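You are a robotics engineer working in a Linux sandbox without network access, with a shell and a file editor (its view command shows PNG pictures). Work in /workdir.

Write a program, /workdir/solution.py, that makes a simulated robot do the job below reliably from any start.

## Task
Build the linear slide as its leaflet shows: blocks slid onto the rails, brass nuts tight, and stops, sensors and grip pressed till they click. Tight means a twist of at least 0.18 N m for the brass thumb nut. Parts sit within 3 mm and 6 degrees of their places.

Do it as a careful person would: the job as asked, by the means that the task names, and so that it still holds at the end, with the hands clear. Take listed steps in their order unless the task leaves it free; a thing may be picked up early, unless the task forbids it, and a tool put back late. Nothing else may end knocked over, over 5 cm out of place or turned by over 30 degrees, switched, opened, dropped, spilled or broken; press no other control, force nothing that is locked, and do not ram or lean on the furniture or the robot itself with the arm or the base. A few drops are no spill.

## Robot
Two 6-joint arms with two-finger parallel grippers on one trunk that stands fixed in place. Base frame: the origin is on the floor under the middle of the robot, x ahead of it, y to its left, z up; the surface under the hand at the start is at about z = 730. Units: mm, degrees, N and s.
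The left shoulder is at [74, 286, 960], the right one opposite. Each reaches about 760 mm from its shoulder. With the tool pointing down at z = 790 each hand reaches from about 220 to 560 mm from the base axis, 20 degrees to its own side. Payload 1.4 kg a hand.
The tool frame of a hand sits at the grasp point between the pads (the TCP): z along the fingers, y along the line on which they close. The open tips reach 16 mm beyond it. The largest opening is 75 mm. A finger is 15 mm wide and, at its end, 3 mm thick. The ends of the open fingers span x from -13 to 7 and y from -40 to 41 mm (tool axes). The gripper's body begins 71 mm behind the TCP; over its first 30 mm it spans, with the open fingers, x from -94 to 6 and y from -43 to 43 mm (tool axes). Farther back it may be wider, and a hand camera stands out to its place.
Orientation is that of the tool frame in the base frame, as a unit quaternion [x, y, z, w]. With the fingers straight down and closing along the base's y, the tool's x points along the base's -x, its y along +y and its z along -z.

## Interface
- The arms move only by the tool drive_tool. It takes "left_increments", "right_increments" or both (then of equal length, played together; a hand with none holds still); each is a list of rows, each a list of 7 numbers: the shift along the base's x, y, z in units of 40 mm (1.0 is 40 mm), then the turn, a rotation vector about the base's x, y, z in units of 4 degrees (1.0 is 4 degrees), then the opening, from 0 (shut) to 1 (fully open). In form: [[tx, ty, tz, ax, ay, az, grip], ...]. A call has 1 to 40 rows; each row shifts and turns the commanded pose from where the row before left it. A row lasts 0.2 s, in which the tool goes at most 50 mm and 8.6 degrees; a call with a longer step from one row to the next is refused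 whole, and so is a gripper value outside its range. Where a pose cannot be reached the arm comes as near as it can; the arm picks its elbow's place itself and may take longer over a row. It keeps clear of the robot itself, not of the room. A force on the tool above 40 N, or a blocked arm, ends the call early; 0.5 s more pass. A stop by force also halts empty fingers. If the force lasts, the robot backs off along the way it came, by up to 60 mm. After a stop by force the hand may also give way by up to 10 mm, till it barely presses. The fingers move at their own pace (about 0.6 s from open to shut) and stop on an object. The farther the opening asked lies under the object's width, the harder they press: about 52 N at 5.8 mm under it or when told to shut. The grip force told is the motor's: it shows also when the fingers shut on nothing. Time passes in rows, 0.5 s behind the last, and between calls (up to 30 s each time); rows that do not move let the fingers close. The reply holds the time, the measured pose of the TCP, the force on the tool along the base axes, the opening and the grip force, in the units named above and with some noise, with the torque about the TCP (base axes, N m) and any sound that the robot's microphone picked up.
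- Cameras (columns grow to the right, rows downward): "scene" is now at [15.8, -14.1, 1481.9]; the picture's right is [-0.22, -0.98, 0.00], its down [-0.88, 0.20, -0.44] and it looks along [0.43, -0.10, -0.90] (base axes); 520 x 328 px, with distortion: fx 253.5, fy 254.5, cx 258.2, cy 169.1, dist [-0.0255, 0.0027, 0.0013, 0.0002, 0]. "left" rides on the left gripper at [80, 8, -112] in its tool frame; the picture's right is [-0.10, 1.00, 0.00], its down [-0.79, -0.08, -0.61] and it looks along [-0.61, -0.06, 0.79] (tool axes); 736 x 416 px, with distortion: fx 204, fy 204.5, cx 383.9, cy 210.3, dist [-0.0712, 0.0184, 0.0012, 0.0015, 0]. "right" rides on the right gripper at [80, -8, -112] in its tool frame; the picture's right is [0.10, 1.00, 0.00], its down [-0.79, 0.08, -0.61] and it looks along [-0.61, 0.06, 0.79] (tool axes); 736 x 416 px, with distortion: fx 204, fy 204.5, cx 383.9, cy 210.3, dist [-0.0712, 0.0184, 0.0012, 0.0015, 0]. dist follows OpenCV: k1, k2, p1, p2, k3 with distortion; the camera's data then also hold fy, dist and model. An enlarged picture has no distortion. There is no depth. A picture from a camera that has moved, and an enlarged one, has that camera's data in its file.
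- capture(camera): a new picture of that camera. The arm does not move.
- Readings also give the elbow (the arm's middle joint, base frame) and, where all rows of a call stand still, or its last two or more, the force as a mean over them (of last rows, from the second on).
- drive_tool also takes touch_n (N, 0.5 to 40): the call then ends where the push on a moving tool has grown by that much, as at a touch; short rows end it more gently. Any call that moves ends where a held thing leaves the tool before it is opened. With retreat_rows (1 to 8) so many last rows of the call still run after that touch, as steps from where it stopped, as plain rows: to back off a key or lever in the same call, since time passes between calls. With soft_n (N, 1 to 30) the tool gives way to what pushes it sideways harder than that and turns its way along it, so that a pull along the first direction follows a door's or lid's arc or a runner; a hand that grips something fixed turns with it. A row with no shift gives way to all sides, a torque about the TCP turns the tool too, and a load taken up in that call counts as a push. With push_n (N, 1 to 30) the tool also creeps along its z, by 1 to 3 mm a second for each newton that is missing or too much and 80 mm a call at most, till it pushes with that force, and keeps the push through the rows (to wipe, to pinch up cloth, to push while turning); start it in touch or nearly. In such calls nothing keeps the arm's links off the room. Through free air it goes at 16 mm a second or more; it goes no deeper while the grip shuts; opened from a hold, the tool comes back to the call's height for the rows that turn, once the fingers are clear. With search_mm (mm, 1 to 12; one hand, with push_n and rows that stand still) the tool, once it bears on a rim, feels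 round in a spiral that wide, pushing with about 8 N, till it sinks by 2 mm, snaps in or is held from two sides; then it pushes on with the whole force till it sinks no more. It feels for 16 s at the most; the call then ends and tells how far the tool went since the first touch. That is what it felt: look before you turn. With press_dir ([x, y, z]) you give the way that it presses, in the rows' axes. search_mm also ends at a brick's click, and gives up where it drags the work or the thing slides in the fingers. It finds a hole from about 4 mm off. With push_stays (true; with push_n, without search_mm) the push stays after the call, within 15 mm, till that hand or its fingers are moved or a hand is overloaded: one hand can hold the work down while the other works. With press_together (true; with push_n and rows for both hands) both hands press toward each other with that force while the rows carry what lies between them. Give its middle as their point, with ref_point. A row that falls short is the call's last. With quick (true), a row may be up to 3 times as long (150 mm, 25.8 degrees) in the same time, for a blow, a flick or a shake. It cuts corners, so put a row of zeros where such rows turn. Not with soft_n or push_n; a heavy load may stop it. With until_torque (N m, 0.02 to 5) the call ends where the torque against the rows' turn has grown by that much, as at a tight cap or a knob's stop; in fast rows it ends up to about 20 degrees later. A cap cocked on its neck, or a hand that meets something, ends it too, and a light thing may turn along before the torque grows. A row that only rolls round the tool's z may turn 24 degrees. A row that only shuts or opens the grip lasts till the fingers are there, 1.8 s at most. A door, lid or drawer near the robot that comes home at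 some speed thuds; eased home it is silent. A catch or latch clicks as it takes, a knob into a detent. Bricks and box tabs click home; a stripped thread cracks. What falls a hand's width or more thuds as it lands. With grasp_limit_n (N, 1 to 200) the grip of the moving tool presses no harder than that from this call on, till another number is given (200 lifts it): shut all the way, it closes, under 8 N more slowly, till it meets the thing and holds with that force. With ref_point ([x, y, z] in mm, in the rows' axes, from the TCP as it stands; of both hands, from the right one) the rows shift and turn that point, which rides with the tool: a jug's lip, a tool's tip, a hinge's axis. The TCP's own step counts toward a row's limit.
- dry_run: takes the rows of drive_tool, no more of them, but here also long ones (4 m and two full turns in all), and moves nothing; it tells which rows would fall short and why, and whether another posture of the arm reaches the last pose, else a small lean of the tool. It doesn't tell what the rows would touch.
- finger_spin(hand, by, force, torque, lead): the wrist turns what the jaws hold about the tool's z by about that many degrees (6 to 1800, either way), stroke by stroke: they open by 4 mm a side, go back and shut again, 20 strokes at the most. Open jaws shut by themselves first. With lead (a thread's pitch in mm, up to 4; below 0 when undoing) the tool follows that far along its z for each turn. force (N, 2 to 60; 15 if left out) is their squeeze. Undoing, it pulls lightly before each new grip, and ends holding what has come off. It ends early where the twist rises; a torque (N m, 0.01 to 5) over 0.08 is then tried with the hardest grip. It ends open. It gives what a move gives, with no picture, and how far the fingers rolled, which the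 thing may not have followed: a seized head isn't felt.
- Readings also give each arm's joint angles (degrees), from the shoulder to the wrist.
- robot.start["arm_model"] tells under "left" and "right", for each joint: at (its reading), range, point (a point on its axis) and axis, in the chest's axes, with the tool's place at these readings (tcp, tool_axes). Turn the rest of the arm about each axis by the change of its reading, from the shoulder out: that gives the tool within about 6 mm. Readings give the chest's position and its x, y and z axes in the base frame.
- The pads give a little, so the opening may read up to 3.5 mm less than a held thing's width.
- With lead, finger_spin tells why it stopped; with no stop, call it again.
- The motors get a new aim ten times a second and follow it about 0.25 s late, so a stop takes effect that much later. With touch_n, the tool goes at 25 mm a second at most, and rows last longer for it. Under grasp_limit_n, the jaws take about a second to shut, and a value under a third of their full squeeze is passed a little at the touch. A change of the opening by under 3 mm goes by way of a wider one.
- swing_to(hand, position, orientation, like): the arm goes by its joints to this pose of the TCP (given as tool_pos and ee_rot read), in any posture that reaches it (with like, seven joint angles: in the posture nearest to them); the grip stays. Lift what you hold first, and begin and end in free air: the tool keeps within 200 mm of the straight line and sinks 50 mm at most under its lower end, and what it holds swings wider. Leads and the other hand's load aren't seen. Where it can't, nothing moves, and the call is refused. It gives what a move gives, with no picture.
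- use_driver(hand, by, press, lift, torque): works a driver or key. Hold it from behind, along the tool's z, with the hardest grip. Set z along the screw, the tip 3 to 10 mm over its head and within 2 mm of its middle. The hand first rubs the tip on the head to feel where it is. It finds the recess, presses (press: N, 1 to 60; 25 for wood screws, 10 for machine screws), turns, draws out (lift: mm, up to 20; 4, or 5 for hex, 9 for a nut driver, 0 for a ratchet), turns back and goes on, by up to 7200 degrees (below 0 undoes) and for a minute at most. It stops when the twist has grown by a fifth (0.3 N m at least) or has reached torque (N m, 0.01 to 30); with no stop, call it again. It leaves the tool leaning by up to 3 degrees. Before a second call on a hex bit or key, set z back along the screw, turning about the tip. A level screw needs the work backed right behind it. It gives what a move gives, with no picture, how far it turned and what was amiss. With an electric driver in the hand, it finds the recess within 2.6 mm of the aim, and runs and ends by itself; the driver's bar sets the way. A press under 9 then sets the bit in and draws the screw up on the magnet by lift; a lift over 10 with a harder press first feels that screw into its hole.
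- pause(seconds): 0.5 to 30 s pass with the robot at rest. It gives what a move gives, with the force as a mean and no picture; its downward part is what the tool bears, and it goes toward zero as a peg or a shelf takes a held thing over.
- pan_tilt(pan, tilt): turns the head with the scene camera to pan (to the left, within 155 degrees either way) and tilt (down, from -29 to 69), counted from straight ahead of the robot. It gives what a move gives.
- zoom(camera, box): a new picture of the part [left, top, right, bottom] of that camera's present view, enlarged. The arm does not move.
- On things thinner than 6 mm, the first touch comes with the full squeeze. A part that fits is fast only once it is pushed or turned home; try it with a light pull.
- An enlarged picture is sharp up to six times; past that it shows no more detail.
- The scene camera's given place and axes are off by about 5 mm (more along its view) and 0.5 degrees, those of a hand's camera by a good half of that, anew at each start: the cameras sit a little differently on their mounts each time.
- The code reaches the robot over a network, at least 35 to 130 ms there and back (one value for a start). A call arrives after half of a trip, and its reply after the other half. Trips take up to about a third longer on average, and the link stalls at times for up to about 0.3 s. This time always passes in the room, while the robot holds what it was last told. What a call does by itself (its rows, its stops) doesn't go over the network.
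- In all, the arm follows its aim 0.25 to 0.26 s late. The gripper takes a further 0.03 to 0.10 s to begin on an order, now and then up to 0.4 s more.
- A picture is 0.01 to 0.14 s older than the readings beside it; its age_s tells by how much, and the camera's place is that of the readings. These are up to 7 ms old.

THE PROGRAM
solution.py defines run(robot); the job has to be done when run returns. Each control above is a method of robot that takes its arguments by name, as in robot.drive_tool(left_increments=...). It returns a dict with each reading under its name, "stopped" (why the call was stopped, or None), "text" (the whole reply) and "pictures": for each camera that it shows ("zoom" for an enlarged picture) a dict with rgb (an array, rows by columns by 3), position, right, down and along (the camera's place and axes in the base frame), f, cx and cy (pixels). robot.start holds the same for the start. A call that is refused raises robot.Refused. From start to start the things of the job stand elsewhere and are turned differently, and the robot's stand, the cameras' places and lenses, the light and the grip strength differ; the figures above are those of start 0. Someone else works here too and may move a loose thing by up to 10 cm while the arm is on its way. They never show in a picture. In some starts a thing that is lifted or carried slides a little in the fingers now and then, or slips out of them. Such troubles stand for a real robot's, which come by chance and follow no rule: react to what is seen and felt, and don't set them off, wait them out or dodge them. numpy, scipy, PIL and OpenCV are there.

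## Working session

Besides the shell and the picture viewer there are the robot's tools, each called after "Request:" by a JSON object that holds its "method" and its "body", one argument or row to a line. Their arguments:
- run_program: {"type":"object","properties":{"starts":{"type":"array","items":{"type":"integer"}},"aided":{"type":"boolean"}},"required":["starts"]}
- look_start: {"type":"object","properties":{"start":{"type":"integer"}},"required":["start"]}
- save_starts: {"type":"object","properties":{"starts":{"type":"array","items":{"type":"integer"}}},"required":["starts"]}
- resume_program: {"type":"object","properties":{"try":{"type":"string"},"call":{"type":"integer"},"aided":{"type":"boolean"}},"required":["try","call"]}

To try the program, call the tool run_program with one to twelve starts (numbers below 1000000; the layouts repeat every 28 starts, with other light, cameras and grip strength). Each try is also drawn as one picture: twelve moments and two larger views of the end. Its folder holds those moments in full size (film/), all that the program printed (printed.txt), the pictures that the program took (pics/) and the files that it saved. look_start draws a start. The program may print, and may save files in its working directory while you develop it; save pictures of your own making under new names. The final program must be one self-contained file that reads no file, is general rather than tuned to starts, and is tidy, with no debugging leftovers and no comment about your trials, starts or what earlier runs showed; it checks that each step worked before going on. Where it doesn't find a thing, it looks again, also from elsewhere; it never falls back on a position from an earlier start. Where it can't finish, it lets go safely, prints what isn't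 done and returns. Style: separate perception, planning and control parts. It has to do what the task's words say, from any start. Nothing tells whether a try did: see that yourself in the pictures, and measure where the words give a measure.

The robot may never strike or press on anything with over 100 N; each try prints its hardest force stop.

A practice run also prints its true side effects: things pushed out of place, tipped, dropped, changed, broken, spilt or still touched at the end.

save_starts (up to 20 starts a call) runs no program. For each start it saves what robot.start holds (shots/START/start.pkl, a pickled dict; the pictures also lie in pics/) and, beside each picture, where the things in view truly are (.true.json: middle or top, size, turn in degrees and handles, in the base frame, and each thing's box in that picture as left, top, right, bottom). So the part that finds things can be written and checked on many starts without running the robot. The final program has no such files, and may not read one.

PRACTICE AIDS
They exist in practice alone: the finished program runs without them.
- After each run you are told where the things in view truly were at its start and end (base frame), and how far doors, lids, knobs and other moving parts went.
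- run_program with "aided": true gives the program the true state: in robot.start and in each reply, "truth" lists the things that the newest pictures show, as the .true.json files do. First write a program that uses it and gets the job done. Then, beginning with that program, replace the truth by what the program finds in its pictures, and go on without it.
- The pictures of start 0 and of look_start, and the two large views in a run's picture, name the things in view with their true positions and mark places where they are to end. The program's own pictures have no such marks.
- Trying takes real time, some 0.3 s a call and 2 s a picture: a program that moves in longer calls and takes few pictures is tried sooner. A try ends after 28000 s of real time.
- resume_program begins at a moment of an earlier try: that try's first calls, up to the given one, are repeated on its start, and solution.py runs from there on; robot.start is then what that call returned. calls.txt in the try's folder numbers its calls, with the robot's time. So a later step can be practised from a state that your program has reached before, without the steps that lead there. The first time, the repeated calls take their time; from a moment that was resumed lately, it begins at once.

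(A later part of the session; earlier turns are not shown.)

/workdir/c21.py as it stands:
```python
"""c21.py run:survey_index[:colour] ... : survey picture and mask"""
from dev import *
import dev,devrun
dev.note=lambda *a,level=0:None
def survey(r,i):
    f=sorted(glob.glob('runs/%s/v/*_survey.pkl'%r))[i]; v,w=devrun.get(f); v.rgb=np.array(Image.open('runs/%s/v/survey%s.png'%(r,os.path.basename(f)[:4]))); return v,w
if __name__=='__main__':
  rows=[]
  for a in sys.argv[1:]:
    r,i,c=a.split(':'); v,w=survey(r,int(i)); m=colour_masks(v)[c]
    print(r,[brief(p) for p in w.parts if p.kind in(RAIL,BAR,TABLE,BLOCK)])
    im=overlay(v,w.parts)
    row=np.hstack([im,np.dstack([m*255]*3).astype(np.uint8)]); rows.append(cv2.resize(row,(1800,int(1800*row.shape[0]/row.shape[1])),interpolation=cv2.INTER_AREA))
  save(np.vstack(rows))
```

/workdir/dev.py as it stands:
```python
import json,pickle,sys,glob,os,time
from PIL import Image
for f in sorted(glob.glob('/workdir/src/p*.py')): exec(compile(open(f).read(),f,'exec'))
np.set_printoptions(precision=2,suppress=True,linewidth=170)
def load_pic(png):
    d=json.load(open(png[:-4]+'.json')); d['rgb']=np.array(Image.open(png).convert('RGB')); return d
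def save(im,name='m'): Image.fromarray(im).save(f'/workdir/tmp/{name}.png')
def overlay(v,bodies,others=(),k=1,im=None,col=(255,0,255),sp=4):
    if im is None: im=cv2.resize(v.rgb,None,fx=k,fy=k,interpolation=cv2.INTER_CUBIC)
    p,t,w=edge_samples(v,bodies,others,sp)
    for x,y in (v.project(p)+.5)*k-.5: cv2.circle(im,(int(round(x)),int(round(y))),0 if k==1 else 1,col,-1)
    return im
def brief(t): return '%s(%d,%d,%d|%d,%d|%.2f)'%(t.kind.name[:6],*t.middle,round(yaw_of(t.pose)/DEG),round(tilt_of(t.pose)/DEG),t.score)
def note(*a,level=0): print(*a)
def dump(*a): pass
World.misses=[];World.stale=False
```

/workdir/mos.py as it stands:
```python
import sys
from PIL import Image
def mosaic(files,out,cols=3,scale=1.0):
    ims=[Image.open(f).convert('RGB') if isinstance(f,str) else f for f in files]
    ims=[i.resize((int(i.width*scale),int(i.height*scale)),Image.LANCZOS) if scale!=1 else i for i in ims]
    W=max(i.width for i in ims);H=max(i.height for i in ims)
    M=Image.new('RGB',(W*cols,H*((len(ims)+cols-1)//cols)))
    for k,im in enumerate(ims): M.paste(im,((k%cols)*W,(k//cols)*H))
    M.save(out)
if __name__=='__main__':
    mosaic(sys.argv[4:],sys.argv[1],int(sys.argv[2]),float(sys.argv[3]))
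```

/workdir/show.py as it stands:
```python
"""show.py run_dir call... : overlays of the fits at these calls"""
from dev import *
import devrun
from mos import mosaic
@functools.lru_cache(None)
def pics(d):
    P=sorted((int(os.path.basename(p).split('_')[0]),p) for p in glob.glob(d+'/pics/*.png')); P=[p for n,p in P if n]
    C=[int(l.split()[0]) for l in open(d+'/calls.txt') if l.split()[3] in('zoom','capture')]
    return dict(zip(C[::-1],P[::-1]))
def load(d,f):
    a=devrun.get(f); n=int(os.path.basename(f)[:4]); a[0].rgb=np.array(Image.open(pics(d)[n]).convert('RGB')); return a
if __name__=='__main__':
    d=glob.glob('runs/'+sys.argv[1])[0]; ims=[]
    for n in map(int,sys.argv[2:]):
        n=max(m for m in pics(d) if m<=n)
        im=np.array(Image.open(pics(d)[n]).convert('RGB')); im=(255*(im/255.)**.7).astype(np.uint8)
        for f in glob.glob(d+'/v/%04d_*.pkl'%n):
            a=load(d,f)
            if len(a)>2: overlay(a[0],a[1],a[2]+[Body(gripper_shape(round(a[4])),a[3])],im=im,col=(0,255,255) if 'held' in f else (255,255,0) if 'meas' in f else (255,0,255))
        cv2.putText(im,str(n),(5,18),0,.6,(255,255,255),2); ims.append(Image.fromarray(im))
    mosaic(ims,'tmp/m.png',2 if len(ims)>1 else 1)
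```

```bash
cd /workdir && cat src/p4_find.py; cat c24.py
```

```text
# ---------------------------------------------------------------------------------------------------
# Perception: finding things
# ---------------------------------------------------------------------------------------------------

MAT_RGB = np.array([92.0, 108.0, 95.0])
ROBOT = Kind("robot", 1, "", 1, Shape().bulk(rectangle(330, 890, 792), rectangle(330, 890, 858)),
             [box(300, 876, 798, 853)] + [drum(49, 840, 1000, 60, a * 300) for a in SIGNS])


class Thing(Body):
    """A thing in the room. A part is fitted once it sits in its place in the slide."""

    def __init__(self, kind, at, score=1.0):
        super().__init__(kind.shape, at)
        self.kind, self.score, self.fitted = kind, score, False

    @property
    def middle(self):
        return apply(self.pose, self.kind.middle)

    @property
    def top(self):
        return apply(self.pose, self.shape.corners)[:, 2].max()

    @property
    def shoulder(self):
        """The height of the top of its main body."""
        return self.middle[2] + self.kind.volumes[0][5]

    def covers(self, point):
        """Whether a point lies over or under the thing."""
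        return self.distance(np.r_[point[:2], self.middle[2]]) < 0

    def gaps(self, tools, balls):
        """For each pose of a tool the least distance of its balls from the thing."""
        return (self.distance(apply_all(tools, balls[:, :3])) - balls[:, 3]).min(1)

    def distance(self, points):
        """Signed distance of points from the thing."""
        local = apply(inv(self.pose), points)
        nearest = np.inf
        for volume in self.kind.volumes:
            beyond = np.abs(local - volume[:3]) - volume[3:6]
            x, y, z = beyond[..., 0], beyond[..., 1], beyond[..., 2]
            flat = np.hypot(np.maximum(x, 0), np.maximum(y, 0)) + np.minimum(np.maximum(x, y), 0) - volume[6]
            nearest = np.minimum(nearest, np.hypot(np.maximum(flat, 0), np.maximum(z, 0))
                                 + np.minimum(np.maximum(flat, z), 0))
        return nearest


TRUNK = Thing(ROBOT, np.eye(4))


class World:
    """What is known of the room. It is stale once there is a sign that things have moved."""

    def __init__(self):
        self.bed = self.holder = self.leaflet = self.outline = None
        self.parts, self.misses = [], []
        self.stale = False

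    def things(self, *without):
        return [t for t in (self.bed, self.holder, self.leaflet, *self.parts) if t is not None and t not in without]

    def loose(self, kind=None):
        return [part for part in self.parts if not part.fitted and kind in (None, part.kind)]

    def fitted(self, kind=None):
        return [part for part in self.parts if part.fitted and kind in (None, part.kind)]

    def carriage(self):
        return [part for part in self.fitted() if part.kind in (BLOCK, TABLE, NUT, GRIP)]

    def along(self, part):
        """A part's place along the bed."""
        return apply(inv(self.bed.pose), part.middle)[0]

    def with_rider(self, part):
        """A block with its nut, or the table with its grip."""
        riders = self.fitted(NUT if part.kind is BLOCK else GRIP)
        return [part] + [rider for rider in riders if norm((rider.middle - part.middle)[:2]) < 10]

    def run_along(self, block, x, y=None):
        """Notes where on its rail a block stands."""
        y = apply(inv(self.bed.pose), block.middle)[1] if y is None else y
        spot = apply(self.bed.pose, (x, math.copysign(np.clip(abs(y), RAIL_Y - 0.6, RAIL_Y + 0.6), y), 0))
        for part in self.with_rider(block):
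            part.pose = shifted(part.pose, (spot - part.middle) * (1, 1, 0))

    def missing(self, kind):
        return kind.count - sum(thing.kind is kind for thing in self.things())

    def touched(self, part, margin):
        """Whether a part comes within a margin of another thing."""
        return any(thing.gaps(part.pose[None], part.kind.balls)[0] < margin for thing in self.things(part))

    def doubts(self, part):
        """How often a close look has lately failed to make out a part at this one's place."""
        return sum(norm(place - part.middle) < 25 for place in self.misses)

    def on_mat(self, point):
        """How far a point lies within the mat's outline."""
        return cv2.pointPolygonTest(self.outline, (float(point[0]), float(point[1])), True)

    def ground(self, point):
        """The height of the firm, flat surface at a place."""
        level = MAT_Z
        for thing in (self.bed, self.holder, *self.fitted(TABLE)):
            if thing is not None and thing.covers(point):
                level = max(level, thing.shoulder)
        return level


def locate_part(view, part, others, about, cov):
    """As locate. A long part fits fairly well anywhere along itself, so other places along it are tried too."""
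    best = locate(view, [part], others, about, cov)
    holes_show = abs(unit(view.pose[:3, 3] - part.middle) @ part.pose[:3, 2]) > 0.3
    for x in (36, -36, 12, -12, 24, -24, 48, -48, 60, -60) if part.kind in (RAIL, BAR) and holes_show else ():
        if 0.4 < best.support < 0.92:
            shift = pose(part.pose[:3, 0] * x)
            fit = locate(view, [part.moved(shift)], others, about, cov)
            fit.motion = fit.motion @ shift
            best = fit if fit.good(best.support + 0.04) else best
    return best


def settled(part, world):
    """The resting pose into which a part that was let go will have tipped."""
    up, rests = part.pose[2, :3], []
    for rest in part.kind.rests:
        spins = [math.atan2(up[1], up[0]) - math.atan2(rest[2, 1], rest[2, 0])] if not part.kind.folds else (0, math.pi)
        rests += [rot_z(spin) @ rest[2, :3] for spin in spins]
    below = part.pose[:3, :3] @ max(rests, key=lambda rest: rest @ up)
    at = turned(part.pose, unit(np.cross(below, UP)) * math.acos(min(below[2], 1)), part.middle)
    return raised(at, world.ground(part.middle) - apply(at, part.shape.corners)[:, 2].min())


def stitch(wide, tiles, box_, zoom):
    """One large view of a box of a wide view, from enlarged tiles of it."""
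    size = (int((box_[2] - box_[0]) * zoom), int((box_[3] - box_[1]) * zoom))
    focal, centre = wide.focal[0] * zoom, (wide.centre - box_[:2]) * zoom
    grid = np.stack(np.meshgrid(np.arange(size[0]), np.arange(size[1])), -1).astype(np.float32)
    rays = np.dstack([(grid - centre) / focal, np.ones(size[::-1])]) * 1000
    coarse = cv2.remap(wide.rgb, wide.pixels(rays).astype(np.float32), None, cv2.INTER_LINEAR).astype(np.float32)
    total, weight = coarse * 1e-3, np.full(size[::-1], 1e-3, np.float32)
    to_rays = np.linalg.inv([[focal, 0, centre[0]], [0, focal, centre[1]], [0, 0, 1]])
    for tile in tiles:
        lens = np.array([[tile.focal[0], 0, tile.centre[0]], [0, tile.focal[1], tile.centre[1]], [0, 0, 1]])
        warp = lens @ tile.told[:3, :3].T @ wide.told[:3, :3] @ to_rays
        ramps = [np.minimum(np.arange(n), np.arange(n)[::-1]).clip(1, 20) - 1.0 for n in (tile.height, tile.width)]
        image, share = (cv2.warpPerspective(a.astype(np.float32), warp, size, flags=mode | cv2.WARP_INVERSE_MAP)
                        for a, mode in ((tile.rgb, cv2.INTER_CUBIC), (np.outer(*ramps), cv2.INTER_LINEAR)))
        if np.any(share > 0):
            total += image * share[..., None] * np.median(coarse[share > 0] / np.maximum(image[share > 0], 1))
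            weight += share
    right, down, along, position = wide.told[:3].T
    return View({"rgb": np.clip(total / weight[..., None], 0, 255), "f": focal, "cx": centre[0], "cy": centre[1],
                 "right": right, "down": down, "along": along, "position": position})


def colour_masks(view):
    """Classes of colour, judged against the green mat so that light and colour cast do not matter."""
    image = cv2.GaussianBlur(view.rgb.astype(np.float32), (0, 0), 0.8) + 2
    r, g, b = np.moveaxis(image, 2, 0)
    greenish = (np.abs(g / np.sqrt(r * b) - 1.18) < 0.085) & (r < 1.42 * b) & (b < 1.42 * r) & (g > 55) & (g < 195)
    if greenish.mean() > 0.02:
        r, g, b = np.moveaxis(image * (MAT_RGB / np.median(image[greenish], 0)).astype(np.float32), 2, 0)
    level = (r + g + b) / MAT_RGB.sum()
    neutral = (g < 1.05 * b) & (b < 1.45 * r) & (r < 1.15 * g)
    return {"red": (r > 1.55 * g) & (r > 1.55 * b) & (g < 1.45 * b),
            "yellow": (g > 1.45 * b) & (r > 0.95 * g) & (r < 1.55 * g) & (g - b > 1.2 * (r - g)),
            "wood": (r > 1.17 * g) & (r < 1.6 * g) & (g > 1.2 * b) & (g - b < 1.6 * (r - g)),
            "blue": (b > 1.6 * r) & (b > 1.3 * g),
            "green": (g > 1.45 * r) & (g > 1.35 * b),
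            "steel": (level > 0.7) & (g < 1.1 * r) & (g < 1.08 * b) & (r < 1.12 * b) & (b < 1.3 * r),
            "light": (r > 1.25 * MAT_RGB[0]) & (g < 1.11 * r) & (r < 1.12 * b),
            "white": r > 1.75 * MAT_RGB[0],
            "dark": (level < 0.72) & (g < 1.06 * b) & (b < 1.45 * r) & (r < 1.3 * g) | (level < 0.4),
            "dim": neutral & (level < 1.0) | (level < 0.6),
            "grey": neutral & (level < 1.45) | (level < 0.6),
            "mat": (g > 1.08 * r) & (g > 1.06 * b) & (g < 1.45 * r) & (level > 0.5)}


def blobs(mask, least):
    """The pixels of each patch of a mask with at least so many of them, the largest first."""
    _, labels, stats, _ = cv2.connectedComponentsWithStats(mask.astype(np.uint8), connectivity=4)
    for i in np.argsort(-stats[1:, 4]) + 1:
        x, y, w, h, area = stats[i]
        if area >= least:
            yield np.argwhere(labels[y:y + h, x:x + w] == i)[:, ::-1] + (x, y)


def fill(image, pixels, value):
    hull = cv2.convexHull(np.round(np.clip(pixels, -3000, 5000) * 16).astype(np.int32))
    cv2.fillConvexPoly(image, hull, value, shift=4)


def silhouette(view, body):
    image = np.zeros((view.height, view.width), np.uint8)
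    for corners, _ in body.shape.patches:
        fill(image, view.project(apply(body.pose, corners)), 1)
    return cv2.dilate(image, np.ones((5, 5))) > 0


def coarse_spots(view):
    """The points of the mat's plane, or points far off, at every sixth pixel."""
    grid = np.stack(np.meshgrid(np.arange(0, view.width, 6), np.arange(0, view.height, 6)), -1) + 2.5
    rays, eye = unit(view.rays(grid)), view.pose[:3, 3]
    return (eye + rays * (MAT_Z - eye[2]) / np.minimum(rays[:, 2:], -0.03)).reshape(*grid.shape[:2], 3)


def hidden_by(view, bodies):
    """Where bodies, which may reach behind the camera, hide the mat."""
    spots = coarse_spots(view)
    hidden = np.zeros(spots.shape[:2], np.uint8)
    for body in bodies:
        back = inv(body.pose)
        hidden |= body.shape.hides(apply(back, view.pose[:3, 3]), apply(back, spots.reshape(-1, 3)),
                                   body.blur).reshape(hidden.shape)
    return cv2.resize(hidden * 255, None, fx=6, fy=6)[:view.height, :view.width] > 0


def mat_outline(view):
    """The mat's outline on the floor plan, from the large green patches of a view."""
    mask = cv2.morphologyEx(colour_masks(view)["mat"].astype(np.uint8), cv2.MORPH_OPEN, np.ones((5, 5)))
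    found = list(blobs(mask, 0.08 * max(mask.sum(), 2000)))
    if not found:
        return None
    spots = view.on_level(np.vstack(found)[::7], MAT_Z)[:, :2]
    under_robot = spots[spots[:, 0] < 215] - (70, 0)
    return cv2.convexHull(np.vstack([spots, under_robot]).astype(np.float32))


def over_mat(view, world, margin):
    """Where a view looks at the mat, at least a margin inside of its outline."""
    spots = coarse_spots(view)
    inside = np.array([[world.on_mat(spot) for spot in row] for row in spots], np.float32)
    return cv2.resize(inside, None, fx=6, fy=6)[:view.height, :view.width] > margin


def find_leaflet(view, world):
    """The leaflet's board, by the line on which the largest white patch over the mat stands."""
    over, masks = over_mat(view, world, 5), colour_masks(view)
    pale = (view.rgb[..., 2] > 1.3 * np.median(view.rgb[masks["mat"]][:, 2])) & ~masks["mat"]
    for pixels in blobs(pale & over, 0.04 * over.sum()):
        spots = view.on_level(pixels[::3], MAT_Z)[:, :2]
        spots = spots[np.argsort(spots[:, 0])]
        foot = spots[np.unique(np.round(spots[:, 1] / 4), return_index=True)[1]]
        lines = [(a, unit(b - a)) for a, b in zip(foot, foot[25:])]
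        near = [np.abs((foot - a) @ (d[1], -d[0])) < 3 for a, d in lines]
        if near and max(n.sum() for n in near) > 45:
            foot = foot[max(near, key=np.sum)]
            along, width = foot[0] - foot[-1], norm(foot[0] - foot[-1]) + 12
            shape = Shape().bulk(rectangle(width, 10, 0, y=2), rectangle(width, 10, 290, y=95))
            kind = Kind("leaflet", 1, "", 1, shape, [box(width, 200, 0, 90, y=100), box(width, 180, 90, 290, y=110)])
            return Thing(kind, flat_pose(*(foot[0] + foot[-1]) / 2, MAT_Z, math.atan2(along[1], along[0])))
    return None


def placed(view, world, kind, rest, yaw, pixel):
    """The resting pose whose middle shows at a pixel."""
    height, level = apply(rest, kind.middle)[2], MAT_Z
    if kind in PART_KINDS:
        for rise in (47.0, BED_TOP):
            spot = view.on_level([pixel], MAT_Z + rise + height)[0]
            if abs(world.ground(spot) - MAT_Z - rise) < 6:
                level = world.ground(spot)
                break
    if kind is STOP and rest[2, 2] > 0.9 and world.holder is not None:
        hanging = MAT_Z + HOLDER_TOP - PIN_LENGTH
        if world.holder.distance(view.on_level([pixel], hanging + height)[0] - 15 * UP) < 11:
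            level = hanging
    spot = view.on_level([pixel], level + height)[0]
    return flat_pose(spot[0], spot[1], level, yaw) @ rest


def rolled_over(view, world, rail, others):
    """The pose of a rail that, seen from close by, clearly lies on another face than was thought; else None."""
    def fitted(at):
        fit = locate(view, [Thing(RAIL, at)], others, rail.middle, slack((4, 4, 5), (2, 2, 4)))
        return fit.count * (fit.support - 0.7), fit, fit.motion @ at

    least, own, _ = fitted(rail.pose)
    if own.support > 0.97:
        return None
    level = -math.atan2(rail.pose[2, 1], rail.pose[2, 2])
    evidence, fit, at = max((fitted(turned(rail.pose, rail.pose[:3, 0] * (level + roll * DEG), rail.middle))
                             for roll in (0, 74, -74, 90, -90, 180)), key=lambda rival: rival[0])
    if evidence < least + 10 or not fit.good(0.86, 100) or norm(twist_between(rail.pose, at)[3:]) < 12 * DEG:
        return None
    if abs(at[2, 0]) > 0.05:
        return at
    return placed(view, world, RAIL, RAIL.resting(at[:3, :3]), 0, view.project(apply(at, RAIL.middle)))


def other_way_up(view, world, part, others):
    """The pose of a part that, seen from close by, clearly lies otherwise than was thought; else None."""
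    def fitted(at, cov):
        guess = Thing(kind, at)
        fit = locate(view, [guess], others, guess.middle, cov)
        return Thing(kind, fit.motion @ at, fit.support * fit.good(0, max(edges / 2, 25)))

    kind, pixel, resting = part.kind, view.project(part.middle), slack((2.5, 2.5, 1), (0.5, 0.5, 9))
    edges = edge_samples(view, [part], others)[2].sum()
    own = fitted(part.pose, resting).score
    least = max(own + 0.1, 0.86)
    if len(kind.rests) == 1 or least > 0.99:
        return None
    poses = [pose(R=rot_z(yaw)) @ rest for rest in kind.rests for yaw in kind.yaws(rest, 30)]
    rounds = [(poses, resting)]
    if own < 0.7 and world.doubts(part):
        # It may lean on something.
        tips = [rot(axis * 22 * DEG) for axis in circle(1, 0, count=5)]
        rounds.append(([kind.resting(tip @ at[:3, :3]) for at in poses for tip in tips], slack((2.5, 2.5, 2), 8)))
    for poses, cov in rounds:
        best = max((fitted(placed(view, world, kind, at, 0, pixel), cov) for at in poses),
                   key=lambda rival: rival.score - 0.04 * (tilt_of(rival.pose) > 0.3))
        if best.score > least:
            return best.pose
    return None


class Finder:
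    """Explains the coloured patches of a view by things that rest on the mat or on the bed."""

    def __init__(self, view, world, known, screens=()):
        self.view, self.world, self.masks = view, world, colour_masks(view)
        over = over_mat(view, world, 0)
        self.masks["light"] &= over | self.masks["white"]
        self.masks["steel"] &= over
        self.others = [TRUNK, *screens]
        self.unknown = hidden_by(view, self.others)
        for mask in self.masks.values():
            mask &= ~self.unknown
        for thing in known:
            if thing is world.leaflet:
                self._blank_out(thing)
            elif thing.in_view(view):
                self._account_for(thing)

    def _blank_out(self, leaflet):
        """Ignores the leaflet's paper, and its coloured pictures but for the strip before which a part may stand."""
        paper, pictures = (hidden_by(self.view, [Body(leaflet.shape, raised(leaflet.pose, rise))]) for rise in (0, 40))
        for colour, mask in self.masks.items():
            mask &= ~(pictures if colour in ("red", "yellow", "blue", "green", "dark") else paper)
        self.unknown |= paper

    def _account_for(self, thing):
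        covered = silhouette(self.view, thing)
        for colour in thing.kind.colours + GRIP.colours:
            self.masks[colour] &= ~covered
        if thing.kind is BED and covered.any():
            covered &= self.view.rgb[..., 1] < 1.5 * np.median(self.view.rgb[covered][:, 1])
        for colour in RAIL.colours:
            self.masks[colour] &= ~covered
        if thing.kind.size < 100:
            self.unknown |= covered
        self.others.append(thing)

    def find(self, wanted):
        """The best things of each kind, up to the numbers wanted. Clear cases are settled before doubtful ones."""
        found = []
        for least, colour in itertools.product((0.84, 0.66), dict.fromkeys(c for k in wanted for c in k.colours)):
            kinds = [kind for kind in wanted if colour in kind.colours]
            if any(sum(thing.kind is kind for thing in found) < wanted[kind] for kind in kinds):
                found += self._sweep(colour, kinds, least)
        found.sort(key=lambda thing: -thing.score)
        return [thing for kind, count in wanted.items() for thing in [t for t in found if t.kind is kind][:count]]

    def _sweep(self, colour, kinds, least):
        """The things with at least this score that explain the patches of one colour."""
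        world = self.world
        for pixels in itertools.islice(blobs(self.masks[colour], 20), 25):
            for _ in range(4):
                pixels = pixels[self.masks[colour][pixels[:, 1], pixels[:, 0]]]
                thing = self._explain(colour, pixels, kinds) if len(pixels) >= 20 else None
                if thing is None or thing.score < least or world.on_mat(thing.middle) < -30:
                    break
                if world.leaflet is not None and world.leaflet.distance(thing.middle) < 4:
                    break
                self._account_for(thing)
                if world.doubts(thing) < 4:
                    yield thing

    def _explain(self, colour, pixels, kinds):
        view = self.view
        pixel = pixels[np.argmin(np.sum((pixels - pixels.mean(0)) ** 2, 1))]
        spot = view.on_level([pixel], MAT_Z + 20)[0]
        if self.world.on_mat(spot) < -45:
            return None
        area = len(pixels) / view.scale_at(spot) ** 2
        things = []
        for kind in kinds:
            if not 1.2 * kind.size < area < 3 * kind.size ** 2:
                continue
            for rest in kind.rests:
                guesses = []
                for yaw in self._yaws(kind, rest, pixels):
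                    at = placed(view, self.world, kind, rest, yaw, pixel)
                    score, _, shift = self._match(colour, kind, at, 0.55)
                    guesses.append((score, placed(view, self.world, kind, rest, yaw, pixel + shift)))
                guesses.sort(key=lambda guess: -guess[0])
                things += [Thing(kind, at, score) for score, at in guesses[:2] if score > 0.3]
        floor = max([thing.score for thing in things], default=0) - 0.25
        things = [self._refined(colour, thing) for thing in things if thing.score > floor]
        return max(things, key=lambda thing: thing.score, default=None)

    def _yaws(self, kind, rest, pixels):
        if kind.size < 100:
            return kind.yaws(rest, 20)
        spots = self.view.on_level(cv2.convexHull(pixels.astype(np.int32)), MAT_Z + 12)[:, :2]
        return cv2.minAreaRect(spots.astype(np.float32))[2] * DEG + kind.yaws(rest, 90)

    def _match(self, colour, kind, at, reach):
        """Agreement of a kind's colour pattern with the view, its share in sight, and its best shift in pixels."""
        view, middle = self.view, apply(at, kind.middle)
        size = kind.size * view.scale_at(middle)
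        shrink = min(1.5, (50 if kind.size < 100 else 130) / size)
        half, pad = int(0.75 * size * shrink) + 5, int(reach * size * shrink)
        centre, to_camera = view.project(middle), inv(view.pose) @ at
        patches = [(apply(to_camera, corners), tint) for corners, tint in kind.shape.patches]
        paint = np.zeros((2 * half + 1,) * 2, np.uint8)
        for local, tint in sorted(patches, key=lambda patch: (patch[1] != 0, -norm(patch[0].mean(0)))):
            fill(paint, (view.pixels(local) - centre) * shrink + half, tint + 2)
        sure = cv2.erode((paint == 3).astype(np.float32), np.ones((3, 3)))
        ring = cv2.dilate((paint > 0).astype(np.float32), np.ones((7, 7))) * (paint == 0)
        other = cv2.erode((paint == 1).astype(np.float32), np.ones((2, 2)))
        pattern = (sure / (sure.sum() + 1) - 0.6 * ring / (ring.sum() + 1) - 0.4 * other / (other.sum() + 25))
        window = np.array([[shrink, 0, half + pad - centre[0] * shrink], [0, shrink, half + pad - centre[1] * shrink]])
        x, y = np.clip(centre - (half + pad) / shrink - 2, 0, (view.width - 2, view.height - 2)).astype(int)
        crop = np.s_[y:y + int(2 * (half + pad) / shrink) + 6, x:x + int(2 * (half + pad) / shrink) + 6]
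        window[:, 2] += (x * shrink, y * shrink)
        signs = np.where(self.masks[colour][crop], 1, self.unknown[crop] - 1.0).astype(np.float32)
        signs = cv2.warpAffine(signs, window, (2 * (half + pad) + 1,) * 2)
        _, score, _, (x, y) = cv2.minMaxLoc(cv2.matchTemplate(signs, pattern, cv2.TM_CCORR))
        known = signs[y:y + len(paint), x:x + len(paint)] != 0
        weight = max(np.abs(pattern)[known].sum(), 0.6 * np.abs(pattern).sum())
        return score / weight, sure[known].sum() / (sure.sum() + 1), np.array([x - pad, y - pad]) / shrink

    def _refined(self, colour, guess):
        kind, upright = guess.kind, tilt_of(guess.pose) < 0.1
        cov = slack((1.5 + kind.size / 60,) * 2 + (0,), (0, 0, 9 if kind.size < 100 else 2))
        fit = locate_part(self.view, guess, self.others, guess.middle, cov)
        if kind in (RAIL, BAR, TABLE) and fit.support < 0.93 and self.world.touched(guess, 8):
            # It may lie across the things that it is close to.
            depth = np.r_[unit(guess.middle - self.view.pose[:3, 3]) * 15, 0, 0, 0]
            cov = cov + slack(0, (6, 6, 0)) + np.outer(depth, depth)
            screens = [other for other in self.others if other not in self.world.things()]
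            propped = locate_part(self.view, guess, screens, guess.middle, cov)
            lowest = apply(propped.motion @ guess.pose, kind.shape.corners)[:, 2].min() - MAT_Z
            fit = propped if propped.support > fit.support + 0.06 and -4 < lowest < 60 else fit
        at = fit.motion @ guess.pose
        agreement, share, _ = self._match(colour, kind, at, 0)
        doubt = 0 if upright else {STOP: 0.0, GRIP: 0.2}.get(kind, 0.06)
        return Thing(kind, at, (agreement + fit.support) / 2 - doubt - max(0.65 - share, 0))


def bar_reads_forward(view, at):
    """Above 0 if the scale bar's figures, its darkest marks, lie on the side of its -y."""
    across = np.arange(-5.5, 5.6, 0.5)
    grid = np.stack(np.meshgrid(np.arange(-52, 52, 0.5), across, [14.0]), -1)[:, :, 0]
    face = cv2.remap(view.rgb, view.project(apply(at, grid)).astype(np.float32), None, cv2.INTER_LINEAR).mean(2)
    darkness = np.percentile(face, 90, axis=1) - np.percentile(face, 15, axis=1)
    return -float(darkness @ np.sign(across) / (darkness.sum() + 1e-6))


def read_layout(view, world):
    """Finds the bed and the leaflet, and corrects the view's pose so that the bed lies flat."""
    world.leaflet = find_leaflet(view, world)
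    beds = Finder(view, world, world.things()).find({BED: 1})
    if not beds:
        return False
    ways = [Thing(BED, beds[0].pose @ pose(R=rot_z(yaw))) for yaw in (0, math.pi)]
    fits = [locate(view, [bed], [], bed.middle, slack((4, 3, 7), (0.5, 0.5, 1))) for bed in ways]
    bed, fit = max(zip(ways, fits), key=lambda pair: pair[1].support)
    seen = fit.motion @ bed.pose
    world.bed = Thing(BED, flat_pose(seen[0, 3], seen[1, 3], MAT_Z, yaw_of(seen)))
    view.pose = world.bed.pose @ inv(seen) @ view.pose
    world.leaflet = find_leaflet(view, world)
    return True
"""re-run the finder on recorded surveys and list differences"""
from c21 import *
for r in sys.argv[1:]:
    r,i=(r+':0').split(':')[:2]; v,w=survey(r,int(i)); old=w.loose(); w.parts=w.fitted(); t=time.time()
    new=Finder(v,w,w.things()).find({k:w.missing(k) for k in PART_KINDS})
    same=lambda a,b:a.kind is b.kind and norm(a.middle-b.middle)<4 and abs(tilt_of(a.pose)-tilt_of(b.pose))<.2
    print(r,len(new),'%.0fs'%(time.time()-t),'-',[brief(a) for a in old if not any(same(a,b) for b in new)],'+',[brief(a) for a in new if not any(same(a,b) for b in old)])
```

```bash
cd /workdir && ./L 041_start51 40 200 'LEG|TROUBLE|closed|RAKE|otherwise|rolled|spot' | cut -c1-220 | head -70; python show.py 041_start51 85 104 111 117 128; (./P c24.py 038_start35 038_start37 038_start40 038_start42 038_start44 037_start20 037_start22 037_start24 039_start47 039_start52 > tmp/o0 2>&1 &)
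```

```text
40 0 LEG rail(411,-61,750|89,0|0.85) left site cost 1.1 hold [0. 0. 11.] y head -91 -90 lean 15 15 [447.05 -24.68 744.]
46 64 TROUBLE the rail lies otherwise than it seemed
47 66 LEG rail(409,-62,751|-91,179|0.85) right edge cost 9.3 hold [-40. 0. 0.] y head 89 165 lean 15 6 [346.81 112.45 758.]
59 94 closed 11.30 12
62 100 TROUBLE the rail slipped out of the fingers
76 119 LEG rail(416,81,751|129,90|0.90) left edge cost 7.0 hold [-40. 5.5 7.] z head -51 -165 lean 15 6 [346.88 -164.62 747.4]
90 151 closed 13.70 14
99 166 LEG rail(348,-166,751|15,0|0.90) right site cost 1.0 hold [0. 0. 11.] y head 15 90 lean 15 15 [447.05 -24.68 744.]
104 179 TROUBLE the rail lies otherwise than it seemed
105 181 LEG rail(344,-164,752|15,178|0.90) left edge cost 9.5 hold [-40. 0. 11.] y head -165 180 lean 0 0 [347.63 -160.98 758.]
111 201 TROUBLE the rail lies otherwise than it seemed
112 203 LEG rail(346,-166,755|15,3|0.90) right site cost 3.0 hold [0. 0. 11.] y head 15 90 lean -3 -0 [447.05 -24.68 744.]
117 215 TROUBLE the rail lies otherwise than it seemed
118 217 LEG rail(343,-165,754|15,176|0.90) left edge cost 11.8 hold [-40. 0. 11.] y head -165 -165 lean 12 4 [345.97 -161.19 758.]
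128 243 TROUBLE could not bring the left hand to its place
129 244 LEG rail(344,-167,752|15,178|0.90) right edge cost 13.6 hold [-40. 0. 0.] y head 15 -0 lean 5 2 [348.39 88.39 758.]
143 275 closed 11.50 12
152 290 LEG rail(349,93,752|-1,90|0.90) left edge cost 7.0 hold [-40. 5.5 7.] z head -1 -165 lean 15 6 [346.88 -164.62 747.4]
157 305 TROUBLE the rail lies otherwise than it seemed
158 307 LEG rail(347,89,751|-179,75|0.90) left edge cost 9.1 hold [-40. 5.5 7.] z head 1 -165 lean 14 6 [346.88 -164.62 747.4]
161 316 TROUBLE the rail lies otherwise than it seemed
162 318 LEG rail(344,86,753|-180,91|0.90) right edge cost 9.5 hold [40. 5.5 7.] z head 0 -0 lean 6 2 [348.33 68.11 747.4]
174 343 closed 13.90 14
183 357 LEG rail(358,68,751|180,0|0.90) right site cost 1.1 hold [0. 0. 11.] y head -0 90 lean 10 10 [447.05 -24.68 744.]
186 362 TROUBLE the rail is not where it was seen
200 375 LEG rail(355,68,752|173,90|0.93) left edge cost 10.0 hold [-40. 5.5 7.] z head -7 -165 lean 15 6 [346.88 -164.62 747.4]
```

```bash
cd /workdir && cat src/p6_eyes.py
```

```text
# ---------------------------------------------------------------------------------------------------
# Perception: looking, listening and keeping the world up to date
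# ---------------------------------------------------------------------------------------------------

def zoom_box(lens, centre, zoom):
    half = np.array([lens.width, lens.height]) / zoom / 2
    centre = np.clip(centre, half, (lens.width, lens.height) - half)
    return [int(v) for v in (*(centre - half), *(centre + half))]


class Ears:
    """Counts the catches that have clicked home and have not popped open again."""

    def __init__(self):
        self.clicks = self.before = 0

    def listen(self, reply):
        sounds = reply["text"].partition("heard:")[2].partition("\n")[0]
        self.clicks += sounds.count("snap") + sounds.count("click") - sounds.count("pop")
        sounds and note("HEARD", sounds)  # dev

    def await_click(self):
        self.before = self.clicks

    @property
    def clicked(self):
        return self.clicks > self.before


class Eyes:
    def __init__(self, robot, world, ears):
        self.robot, self.world, self.ears = robot, world, ears

    def _picture(self, camera, box_=None):
        reply = self.robot.capture(camera=camera) if box_ is None else self.robot.zoom(camera=camera, box=box_)
        self.ears.listen(reply)
        return View(reply["pictures"][camera if box_ is None else "zoom"])

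    def overview(self, pan=0.0, tilt=58.0, zoom=3.8):
        """A sharp view of the whole mat from the head, or None if there is no mat in sight."""
        world = self.world
        self.robot.pan_tilt(pan=pan, tilt=tilt)
        wide = self._picture("scene")
        if world.bed is None:
            world.outline = mat_outline(wide)
        if world.outline is None:
            return None
        pixels = wide.project(np.c_[world.outline[:, 0], np.full(len(world.outline), MAT_Z)])
        size = np.array([wide.width, wide.height])
        low, high = np.maximum(pixels.min(0) - (14, 0), 0), np.minimum(pixels.max(0) + (14, 4), size)
        half = size / zoom / 2
        centres = [np.linspace(a + h, b - h, max(math.ceil((b - a - 5) / (2 * h - 5)), 1))
                   for a, b, h in zip(low, high, half)]
        tiles = [self._picture("scene", zoom_box(wide, centre, zoom)) for centre in itertools.product(*centres)]
        return stitch(wide, tiles, np.r_[low, high], zoom)

    def survey(self, pan=0.0, tilt=58.0):
        """Finds the loose parts anew from the head. Those that the robot hides are taken to be where they were."""
        world, view = self.world, self.overview(pan, tilt)
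        if view is None or (world.bed is None and not read_layout(view, world)):
            return
        fixed = [world.bed, *world.fitted()]
        fit = locate(view, fixed[:1], fixed[1:], world.bed.middle, slack(6, (0.4, 0.4, 1)))
        if fit.good():
            view.pose = inv(fit.motion) @ view.pose
        hidden = [part for part in world.loose() if part.middle[0] < 235]
        world.parts, world.stale = world.fitted(), False
        world.holder = next(iter(Finder(view, world, world.things(world.holder)).find({HOLDER: 1})), world.holder)
        world.parts += Finder(view, world, world.things()).find({kind: world.missing(kind) for kind in PART_KINDS})
        for part in hidden:
            if world.missing(part.kind) and all(norm(p.middle - part.middle) > 20 for p in world.loose(part.kind)):
                world.parts.append(part)
        self._read_bar(view)
        dump("survey", view, world)  # dev

    def _read_bar(self, view):
        for bar in self.world.loose(BAR):
            if view.inside(view.project(bar.middle)) and bar_reads_forward(view, bar.pose) < 0:
                bar.pose = bar.pose @ pose(R=rot_z(math.pi))

    def look(self, arm, at=None, span=None):
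        """A view from a hand: the whole picture, or one that is span mm high at a point."""
        box_ = None
        if at is not None:
            lens = arm.lens
            lens.pose = arm.pose @ arm.mount
            box_ = zoom_box(lens, lens.project(at), np.clip(lens.height / (span * lens.scale_at(at)), 1.3, 5))
        view = self._picture(arm.hand, box_)
        view.pose = arm.pose @ arm.mount
        return view

    def _around(self, arm, things):
        return [Body(gripper_shape(round(arm.width)), arm.pose, 1.5), TRUNK, *self.world.things(*things)]

    def find_fingers(self, arm):
        """Learns where the camera sits on the hand from how it sees the open fingers."""
        view = self.look(arm, apply(arm.pose, (0, 0, 0)), 75)
        fingers = Body(gripper_shape(round(arm.width, 1)), arm.pose)
        fit = locate(view, [fingers], [], arm.pose[:3, 3], slack((2.5, 2.5, 5), 0.2, view.pose))
        note("fingers", arm.hand, fit.support, fit.count, arm.pose[:3, :3].T @ fit.twist[:3])  # dev
        if fit.good(0.7):
            arm.mount = inv(arm.pose) @ inv(fit.motion) @ view.pose
        return fit.good(0.85)

    def observe(self, arm, view, things, own=FIXED, doubt=FIXED, least=0.6):
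        """Fits things to a hand's view. The misfit is shared out between the arm, their own slack and a doubt."""
        about = np.mean([thing.middle for thing in things], 0)
        rates = arm.calibration.rates(arm.q, about)
        depth = np.r_[about - view.pose[:3, 3], 0, 0, 0] * 0.15 / max(thing.kind.size for thing in things)
        expected = rates @ arm.calibration.cov @ rates.T + own + doubt + np.outer(depth, depth)
        fit = locate(view, things, self._around(arm, things), about, expected)
        note("  see", things[0].kind.name, len(things), "%.2f %d" % (fit.support, fit.count), fit.twist[:3], fit.twist[3:] / DEG, "chi %.0f" % (fit.twist @ np.linalg.solve(expected, fit.twist)))  # dev
        dump("see", view, [Thing(t.kind, fit.motion @ t.pose) for t in things], self._around(arm, things)[1:], arm.pose, arm.width)  # dev
        if not fit.good(least) or fit.twist @ np.linalg.solve(expected, fit.twist) > 80:
            return False
        arm.calibration.learn(rates, expected, -fit.twist, fit.cov)
        arm.carry_along()
        view.pose = arm.pose @ arm.mount
        if own is not FIXED:
            twist = own @ np.linalg.solve(expected, fit.twist)
            for thing in things:
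                thing.pose = motion_about(about, twist) @ thing.pose
        return True

    def screened(self, arm, part):
        """Whether the trunk hides much of a part from a hand's camera."""
        return TRUNK.shape.hides((arm.pose @ arm.mount)[:3, 3], apply(part.pose, part.shape.corners), 3).mean() > 0.3

    def spot(self, arm, part):
        """Takes a close look at a loose part; False if it is not where it was thought to be."""
        view = self.look(arm, part.middle, 70 + part.kind.size / 2)
        seen = (rolled_over if part.kind is RAIL else other_way_up)(view, self.world, part, self._around(arm, [part]))
        if seen is not None:
            part.pose = seen
            raise Trouble(f"the {part.kind.name} lies otherwise than it seemed")
        flat, leaning = slack((3, 3, 0.15), (0.1, 0.1, 4 * bool(part.kind.folds))), slack((3, 3, 1.5), (3, 3, 8))
        tries = [(flat, 0.7), (leaning, 0.66)]
        off = twist_between(settled(part, self.world), part.pose)
        if norm(off[3:]) > 1.5 * DEG or off[2] > 3 or abs(part.pose[2, 2]) < 0.99:
            del tries[0]
        if part.kind.size > 100 and self.world.touched(part, 8):
            tries = [(own, 0.85) for own, _ in tries] + [(slack(5, 8), 0.66)]
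        if any(self.observe(arm, view, [part], own, least=least) for own, least in tries):
            return True
        self.world.misses.append(part.middle)
        return False

    def see_slide(self, arm, view):
        """Takes bearings from the bed and what is fixed on it, and then sees where the carriage stands."""
        world = self.world
        carriage = world.carriage()
        fixed = [world.bed] + [part for part in world.fitted() if part not in carriage]
        seen = self.observe(arm, view, fixed, doubt=slack(0.1, 0.03), least=0.55)
        for table in world.fitted(TABLE):
            near, far = (slack((play, 0.3, 0.02), (0.01, 0.01, 1), world.bed.pose) for play in (3, 12))
            seen |= (self.observe(arm, view, world.with_rider(table), near, least=0.7)
                     or self.observe(arm, view, carriage, far, least=0.6))
            for block in world.fitted(BLOCK):
                stud = np.sign(apply(inv(table.pose), block.middle)) * (BLOCK_X, RAIL_Y, 0)
                world.run_along(block, apply(inv(world.bed.pose) @ table.pose, stud)[0])
        return seen

    def see_runners(self, arm, view):
        """As see_slide, and also sees where each block stands whose stud is bare."""
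        world, seen = self.world, self.see_slide(arm, view)
        bed, play = world.bed.pose, 0.8 if world.fitted(TABLE) else 3
        for block in world.fitted(BLOCK):
            bare = seen and len(world.with_rider(block)) == 1
            at = self.measure(arm, view, block, slack((play, 0.3, 0.05), 0.1, bed), 4) if bare else None
            if at is not None:
                world.run_along(block, *apply(inv(bed), at[:3, 3])[:2])
        return seen

    def height_of(self, arm, part):
        """How far a part stands above the place on the slide where it should be; None if it is not there."""
        for span in (90 + part.kind.size * 0.6, 260):
            view = self.look(arm, part.middle, span)
            self.see_slide(arm, view)
            play = 1.5 if part.kind in (TABLE, GRIP) else 0.4
            seen = self.measure(arm, view, part, slack((play, play, 2), (1, 1, play * bool(part.kind.folds))))
            if seen is not None:
                note(" seated", part.kind.name, twist_between(part.pose, seen)[:3] @ rot_z(heading_of(arm.pose)), tilt_of(seen) / DEG)  # dev
                part.pose = shifted(part.pose, twist_between(part.pose, seen)[:3] * (play > 1, play > 1, 0))
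                return seen[2, 3] - part.pose[2, 3]
        return None

    def turn_left(self, arm, nut):
        """How far a nut has still to be turned, from the gap under it."""
        view = self.look(arm, nut.middle, 110)
        self.see_slide(arm, view)
        seen = self.measure(arm, view, nut, slack((0.7, 0.4, 1.5), (0.3, 0.3, 0), self.world.bed.pose))
        if seen is None:
            raise Lost(nut, "is not on its stud")
        gap = seen[2, 3] - self.world.ground(nut.middle)
        nut.pose = pose(seen[:3, 3] + max(-gap, 0) * UP, nut.pose[:3, :3])
        note(" gap %.2f" % gap)  # dev
        return gap / PITCH * 2 * math.pi

    def nuts_off(self, arm):
        """How far along the bed each nut, and so each block, stands from its place; a row for each rail."""
        world = self.world
        table, nuts = world.fitted(TABLE)[0], world.fitted(NUT)
        view = self.look(arm, table.middle, 190)
        self.see_slide(arm, view)
        for nut in nuts:
            seen = self.measure(arm, view, nut, slack((0.8, 0.4, 0.2), (0.1, 0.1, 0), world.bed.pose))
            nut.pose = nut.pose if seen is None else shifted(nut.pose, (seen - nut.pose)[:3, 3] * (1, 1, 0))
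        places = apply(inv(world.bed.pose), [nut.middle for nut in nuts])
        offs = np.sort(places[np.argsort(places[:, 1]), 0].reshape(2, 2)) - (-BLOCK_X, BLOCK_X)
        note(" square", offs.ravel(), world.along(table), wrap(yaw_of(inv(world.bed.pose) @ table.pose), math.pi) / DEG)  # dev
        return offs

    def see_holder(self, arm, view):
        holder, cov = self.world.holder, slack((3, 3, 0.15), (0.1, 0.1, 1))
        if not (self.observe(arm, view, [holder], cov) or self.observe(arm, self.look(arm), [holder], cov)):
            self.world.stale = True
            raise Trouble("the holder is not where it was seen")
        view.pose = arm.pose @ arm.mount
        return True

    def measure(self, arm, view, part, cov, likely=math.inf):
        """The pose of a part in a view whose own pose is known, or None. An unlikely shift needs more edges."""
        fit = locate(view, [part], self._around(arm, [part]), part.middle, cov)
        note("  measure", part.kind.name, "%.2f %d" % (fit.support, fit.count), fit.twist[:3], fit.twist[3:] / DEG)  # dev
        dump("measure", view, [Thing(part.kind, fit.motion @ part.pose)], self._around(arm, [part])[1:], arm.pose, arm.width)  # dev
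        return fit.motion @ part.pose if fit.good(0.6, 15 if norm(fit.twist[:3]) < likely else 50) else None

    def orient(self, arm):
        """The first look from a hand, whose pose may be some degrees off."""
        view, world = self.look(arm), self.world
        things = world.things(world.leaflet)
        about = world.bed.middle
        rates = arm.calibration.rates(arm.q, about)
        expected = rates @ arm.calibration.cov @ rates.T
        fits = []
        for roll in (0, -3, 3, -6, 6):
            first = motion_about(view.pose[:3, 3], np.r_[0, 0, 0, view.pose[:3, 2] * roll * DEG])
            fit = locate(view, [thing.moved(first) for thing in things], self._around(arm, things), about, expected)
            fits.append((fit.support, twist_between(pose(about), fit.motion @ first @ pose(about))))
            if fit.support > 0.75:
                break
        support, twist = max(fits, key=lambda pair: pair[0])
        note("orient", arm.hand, [round(f[0], 2) for f in fits], twist[:3], twist[3:] / DEG)  # dev
        if support < 0.5:
            return False
        arm.calibration.learn(rates, expected, -twist, expected * 0.03)
        view.pose = arm.pose @ arm.mount
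        return self.observe(arm, view, things, doubt=slack(2, 0.3), least=0.5)

    def see_held(self, arm, view, loose=1.0):
        """Measures how the held part sits in the fingers."""
        part = arm.held
        about = apply(arm.pose, PINCH)
        cov = slack(np.array([1.5, 0.5, 1.5]) * loose, np.array([0.7, 3, 1.0]) * loose, arm.pose)
        spin = np.r_[0, 0, 0, part.pose[:3, 2]]
        if part.kind.folds == 0:
            cov = cov - 0.99 * np.outer(cov @ spin, cov @ spin) / (spin @ cov @ spin)
        elif part.kind is TABLE or arm.width < 8:
            cov = cov + np.outer(spin, spin) * (3 * DEG) ** 2
        fit = locate_part(view, part, self._around(arm, [part]), about, cov)
        note("  held", part.kind.name, "%.2f %d" % (fit.support, fit.count), fit.twist[:3] @ arm.pose[:3, :3], fit.twist[3:] @ arm.pose[:3, :3] / DEG)  # dev
        dump("held", view, [Thing(part.kind, fit.motion @ part.pose)], self._around(arm, [part])[1:], arm.pose, arm.width)  # dev
        if fit.good(0.62, 15):
            part.pose = fit.motion @ part.pose
            arm.in_hand = inv(arm.pose) @ part.pose
            return True
        return loose < 3 and self.see_held(arm, view, 3.5)

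    def search(self, arm, view):
        """Looks in a hand's view for parts that are missing."""
        world = self.world
        finder = Finder(view, world, world.things(), self._around(arm, [])[:1])
        found = finder.find({kind: world.missing(kind) for kind in PART_KINDS})
        world.parts += found
        if any(part.kind is BAR for part in found):
            self._read_bar(view)
        note("search", arm.hand, [brief(t) for t in found])  # dev
        return found
```

View /workdir/tmp/m.png

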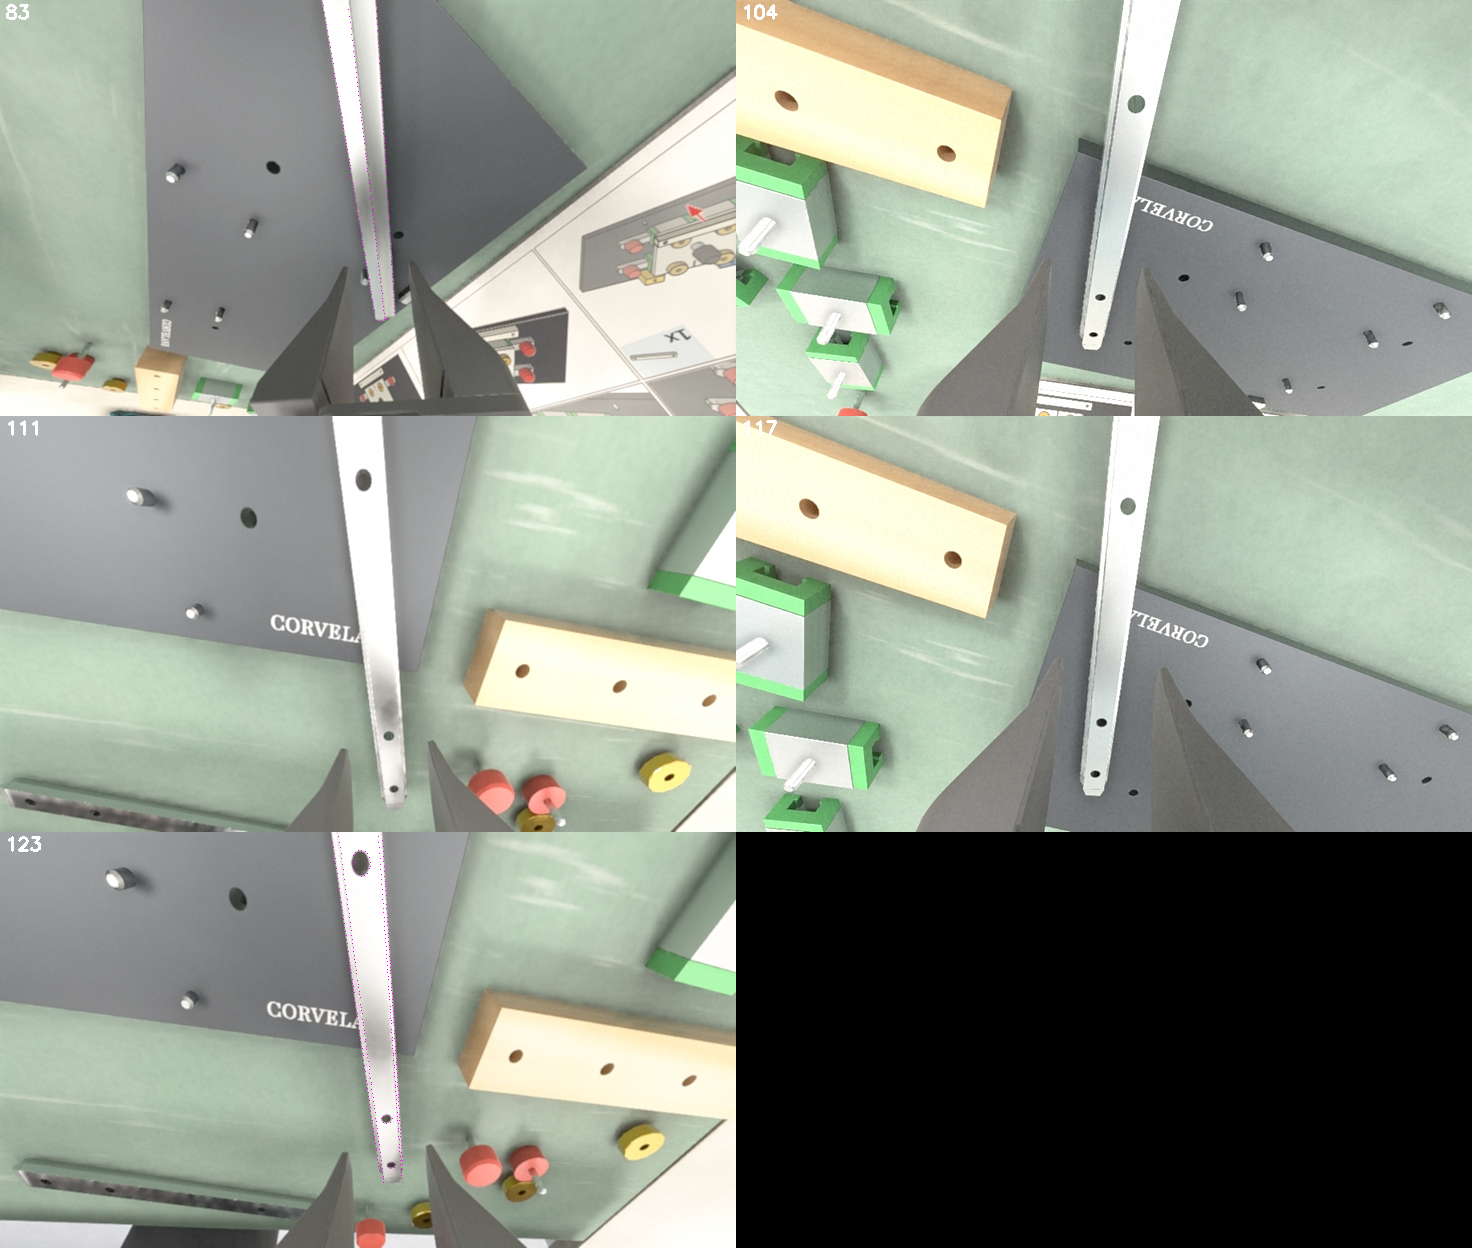

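```bash
cd /workdir && ./L 041_start51 200 400 'LEG|TROUBLE|closed|RAKE|pushed' | cut -c1-200 | head -40; cat tmp/o0
```

```text
200 375 LEG rail(355,68,752|173,90|0.93) left edge cost 10.0 hold [-40. 5.5 7.] z head -7 -165 lean 15 6 [346.88 -164.62 747.4]
212 408 closed 13.40 14
221 424 LEG rail(349,-165,751|15,0|0.93) right site cost 3.7 hold [0. 0. 11.] y head 15 90 lean 30 30 [447.05 -24.68 744.]
236 448 closed 15.50 16
237 450 TROUBLE the rail slipped out of the fingers
252 461 LEG rail(349,-160,751|15,0|0.96) left site cost 4.8 hold [0. 0. 11.] y head 15 -90 lean 25 25 [447.05 -24.68 744.]
272 497 closed 15.50 16
295 523 RAKE rail(197,-50,737|82,0|0.85) [54.4 -8.13 0.]
301 544 TROUBLE the rail is not where it was seen
315 563 LEG rail(274,-60,737|83,0|0.97) right site cost 1.0 hold [0. 0. 11.] y head 83 90 lean 15 15 [375.05 -24.46 744.]
323 581 closed 15.50 16
038_start35 19 7s - [] + []
Traceback (most recent call last):
  File "/workdir/c24.py", line 4, in <module>
    r,i=(r+':0').split(':')[:2]; v,w=survey(r,int(i)); old=w.loose(); w.parts=w.fitted(); t=time.time()
                                     ~~~~~~^^^^^^^^^^
  File "/workdir/c21.py", line 6, in survey
    f=sorted(glob.glob('runs/%s/v/*_survey.pkl'%r))[i]; v,w=devrun.get(f); v.rgb=np.array(Image.open('runs/%s/v/survey%s.png'%(r,os.path.basename(f)[:4]))); return v,w
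      ~~~~~~~~~~~~~~~~~~~~~~~~~~~~~~~~~~~~~~~~~~~~~^^^
IndexError: list index out of range
```

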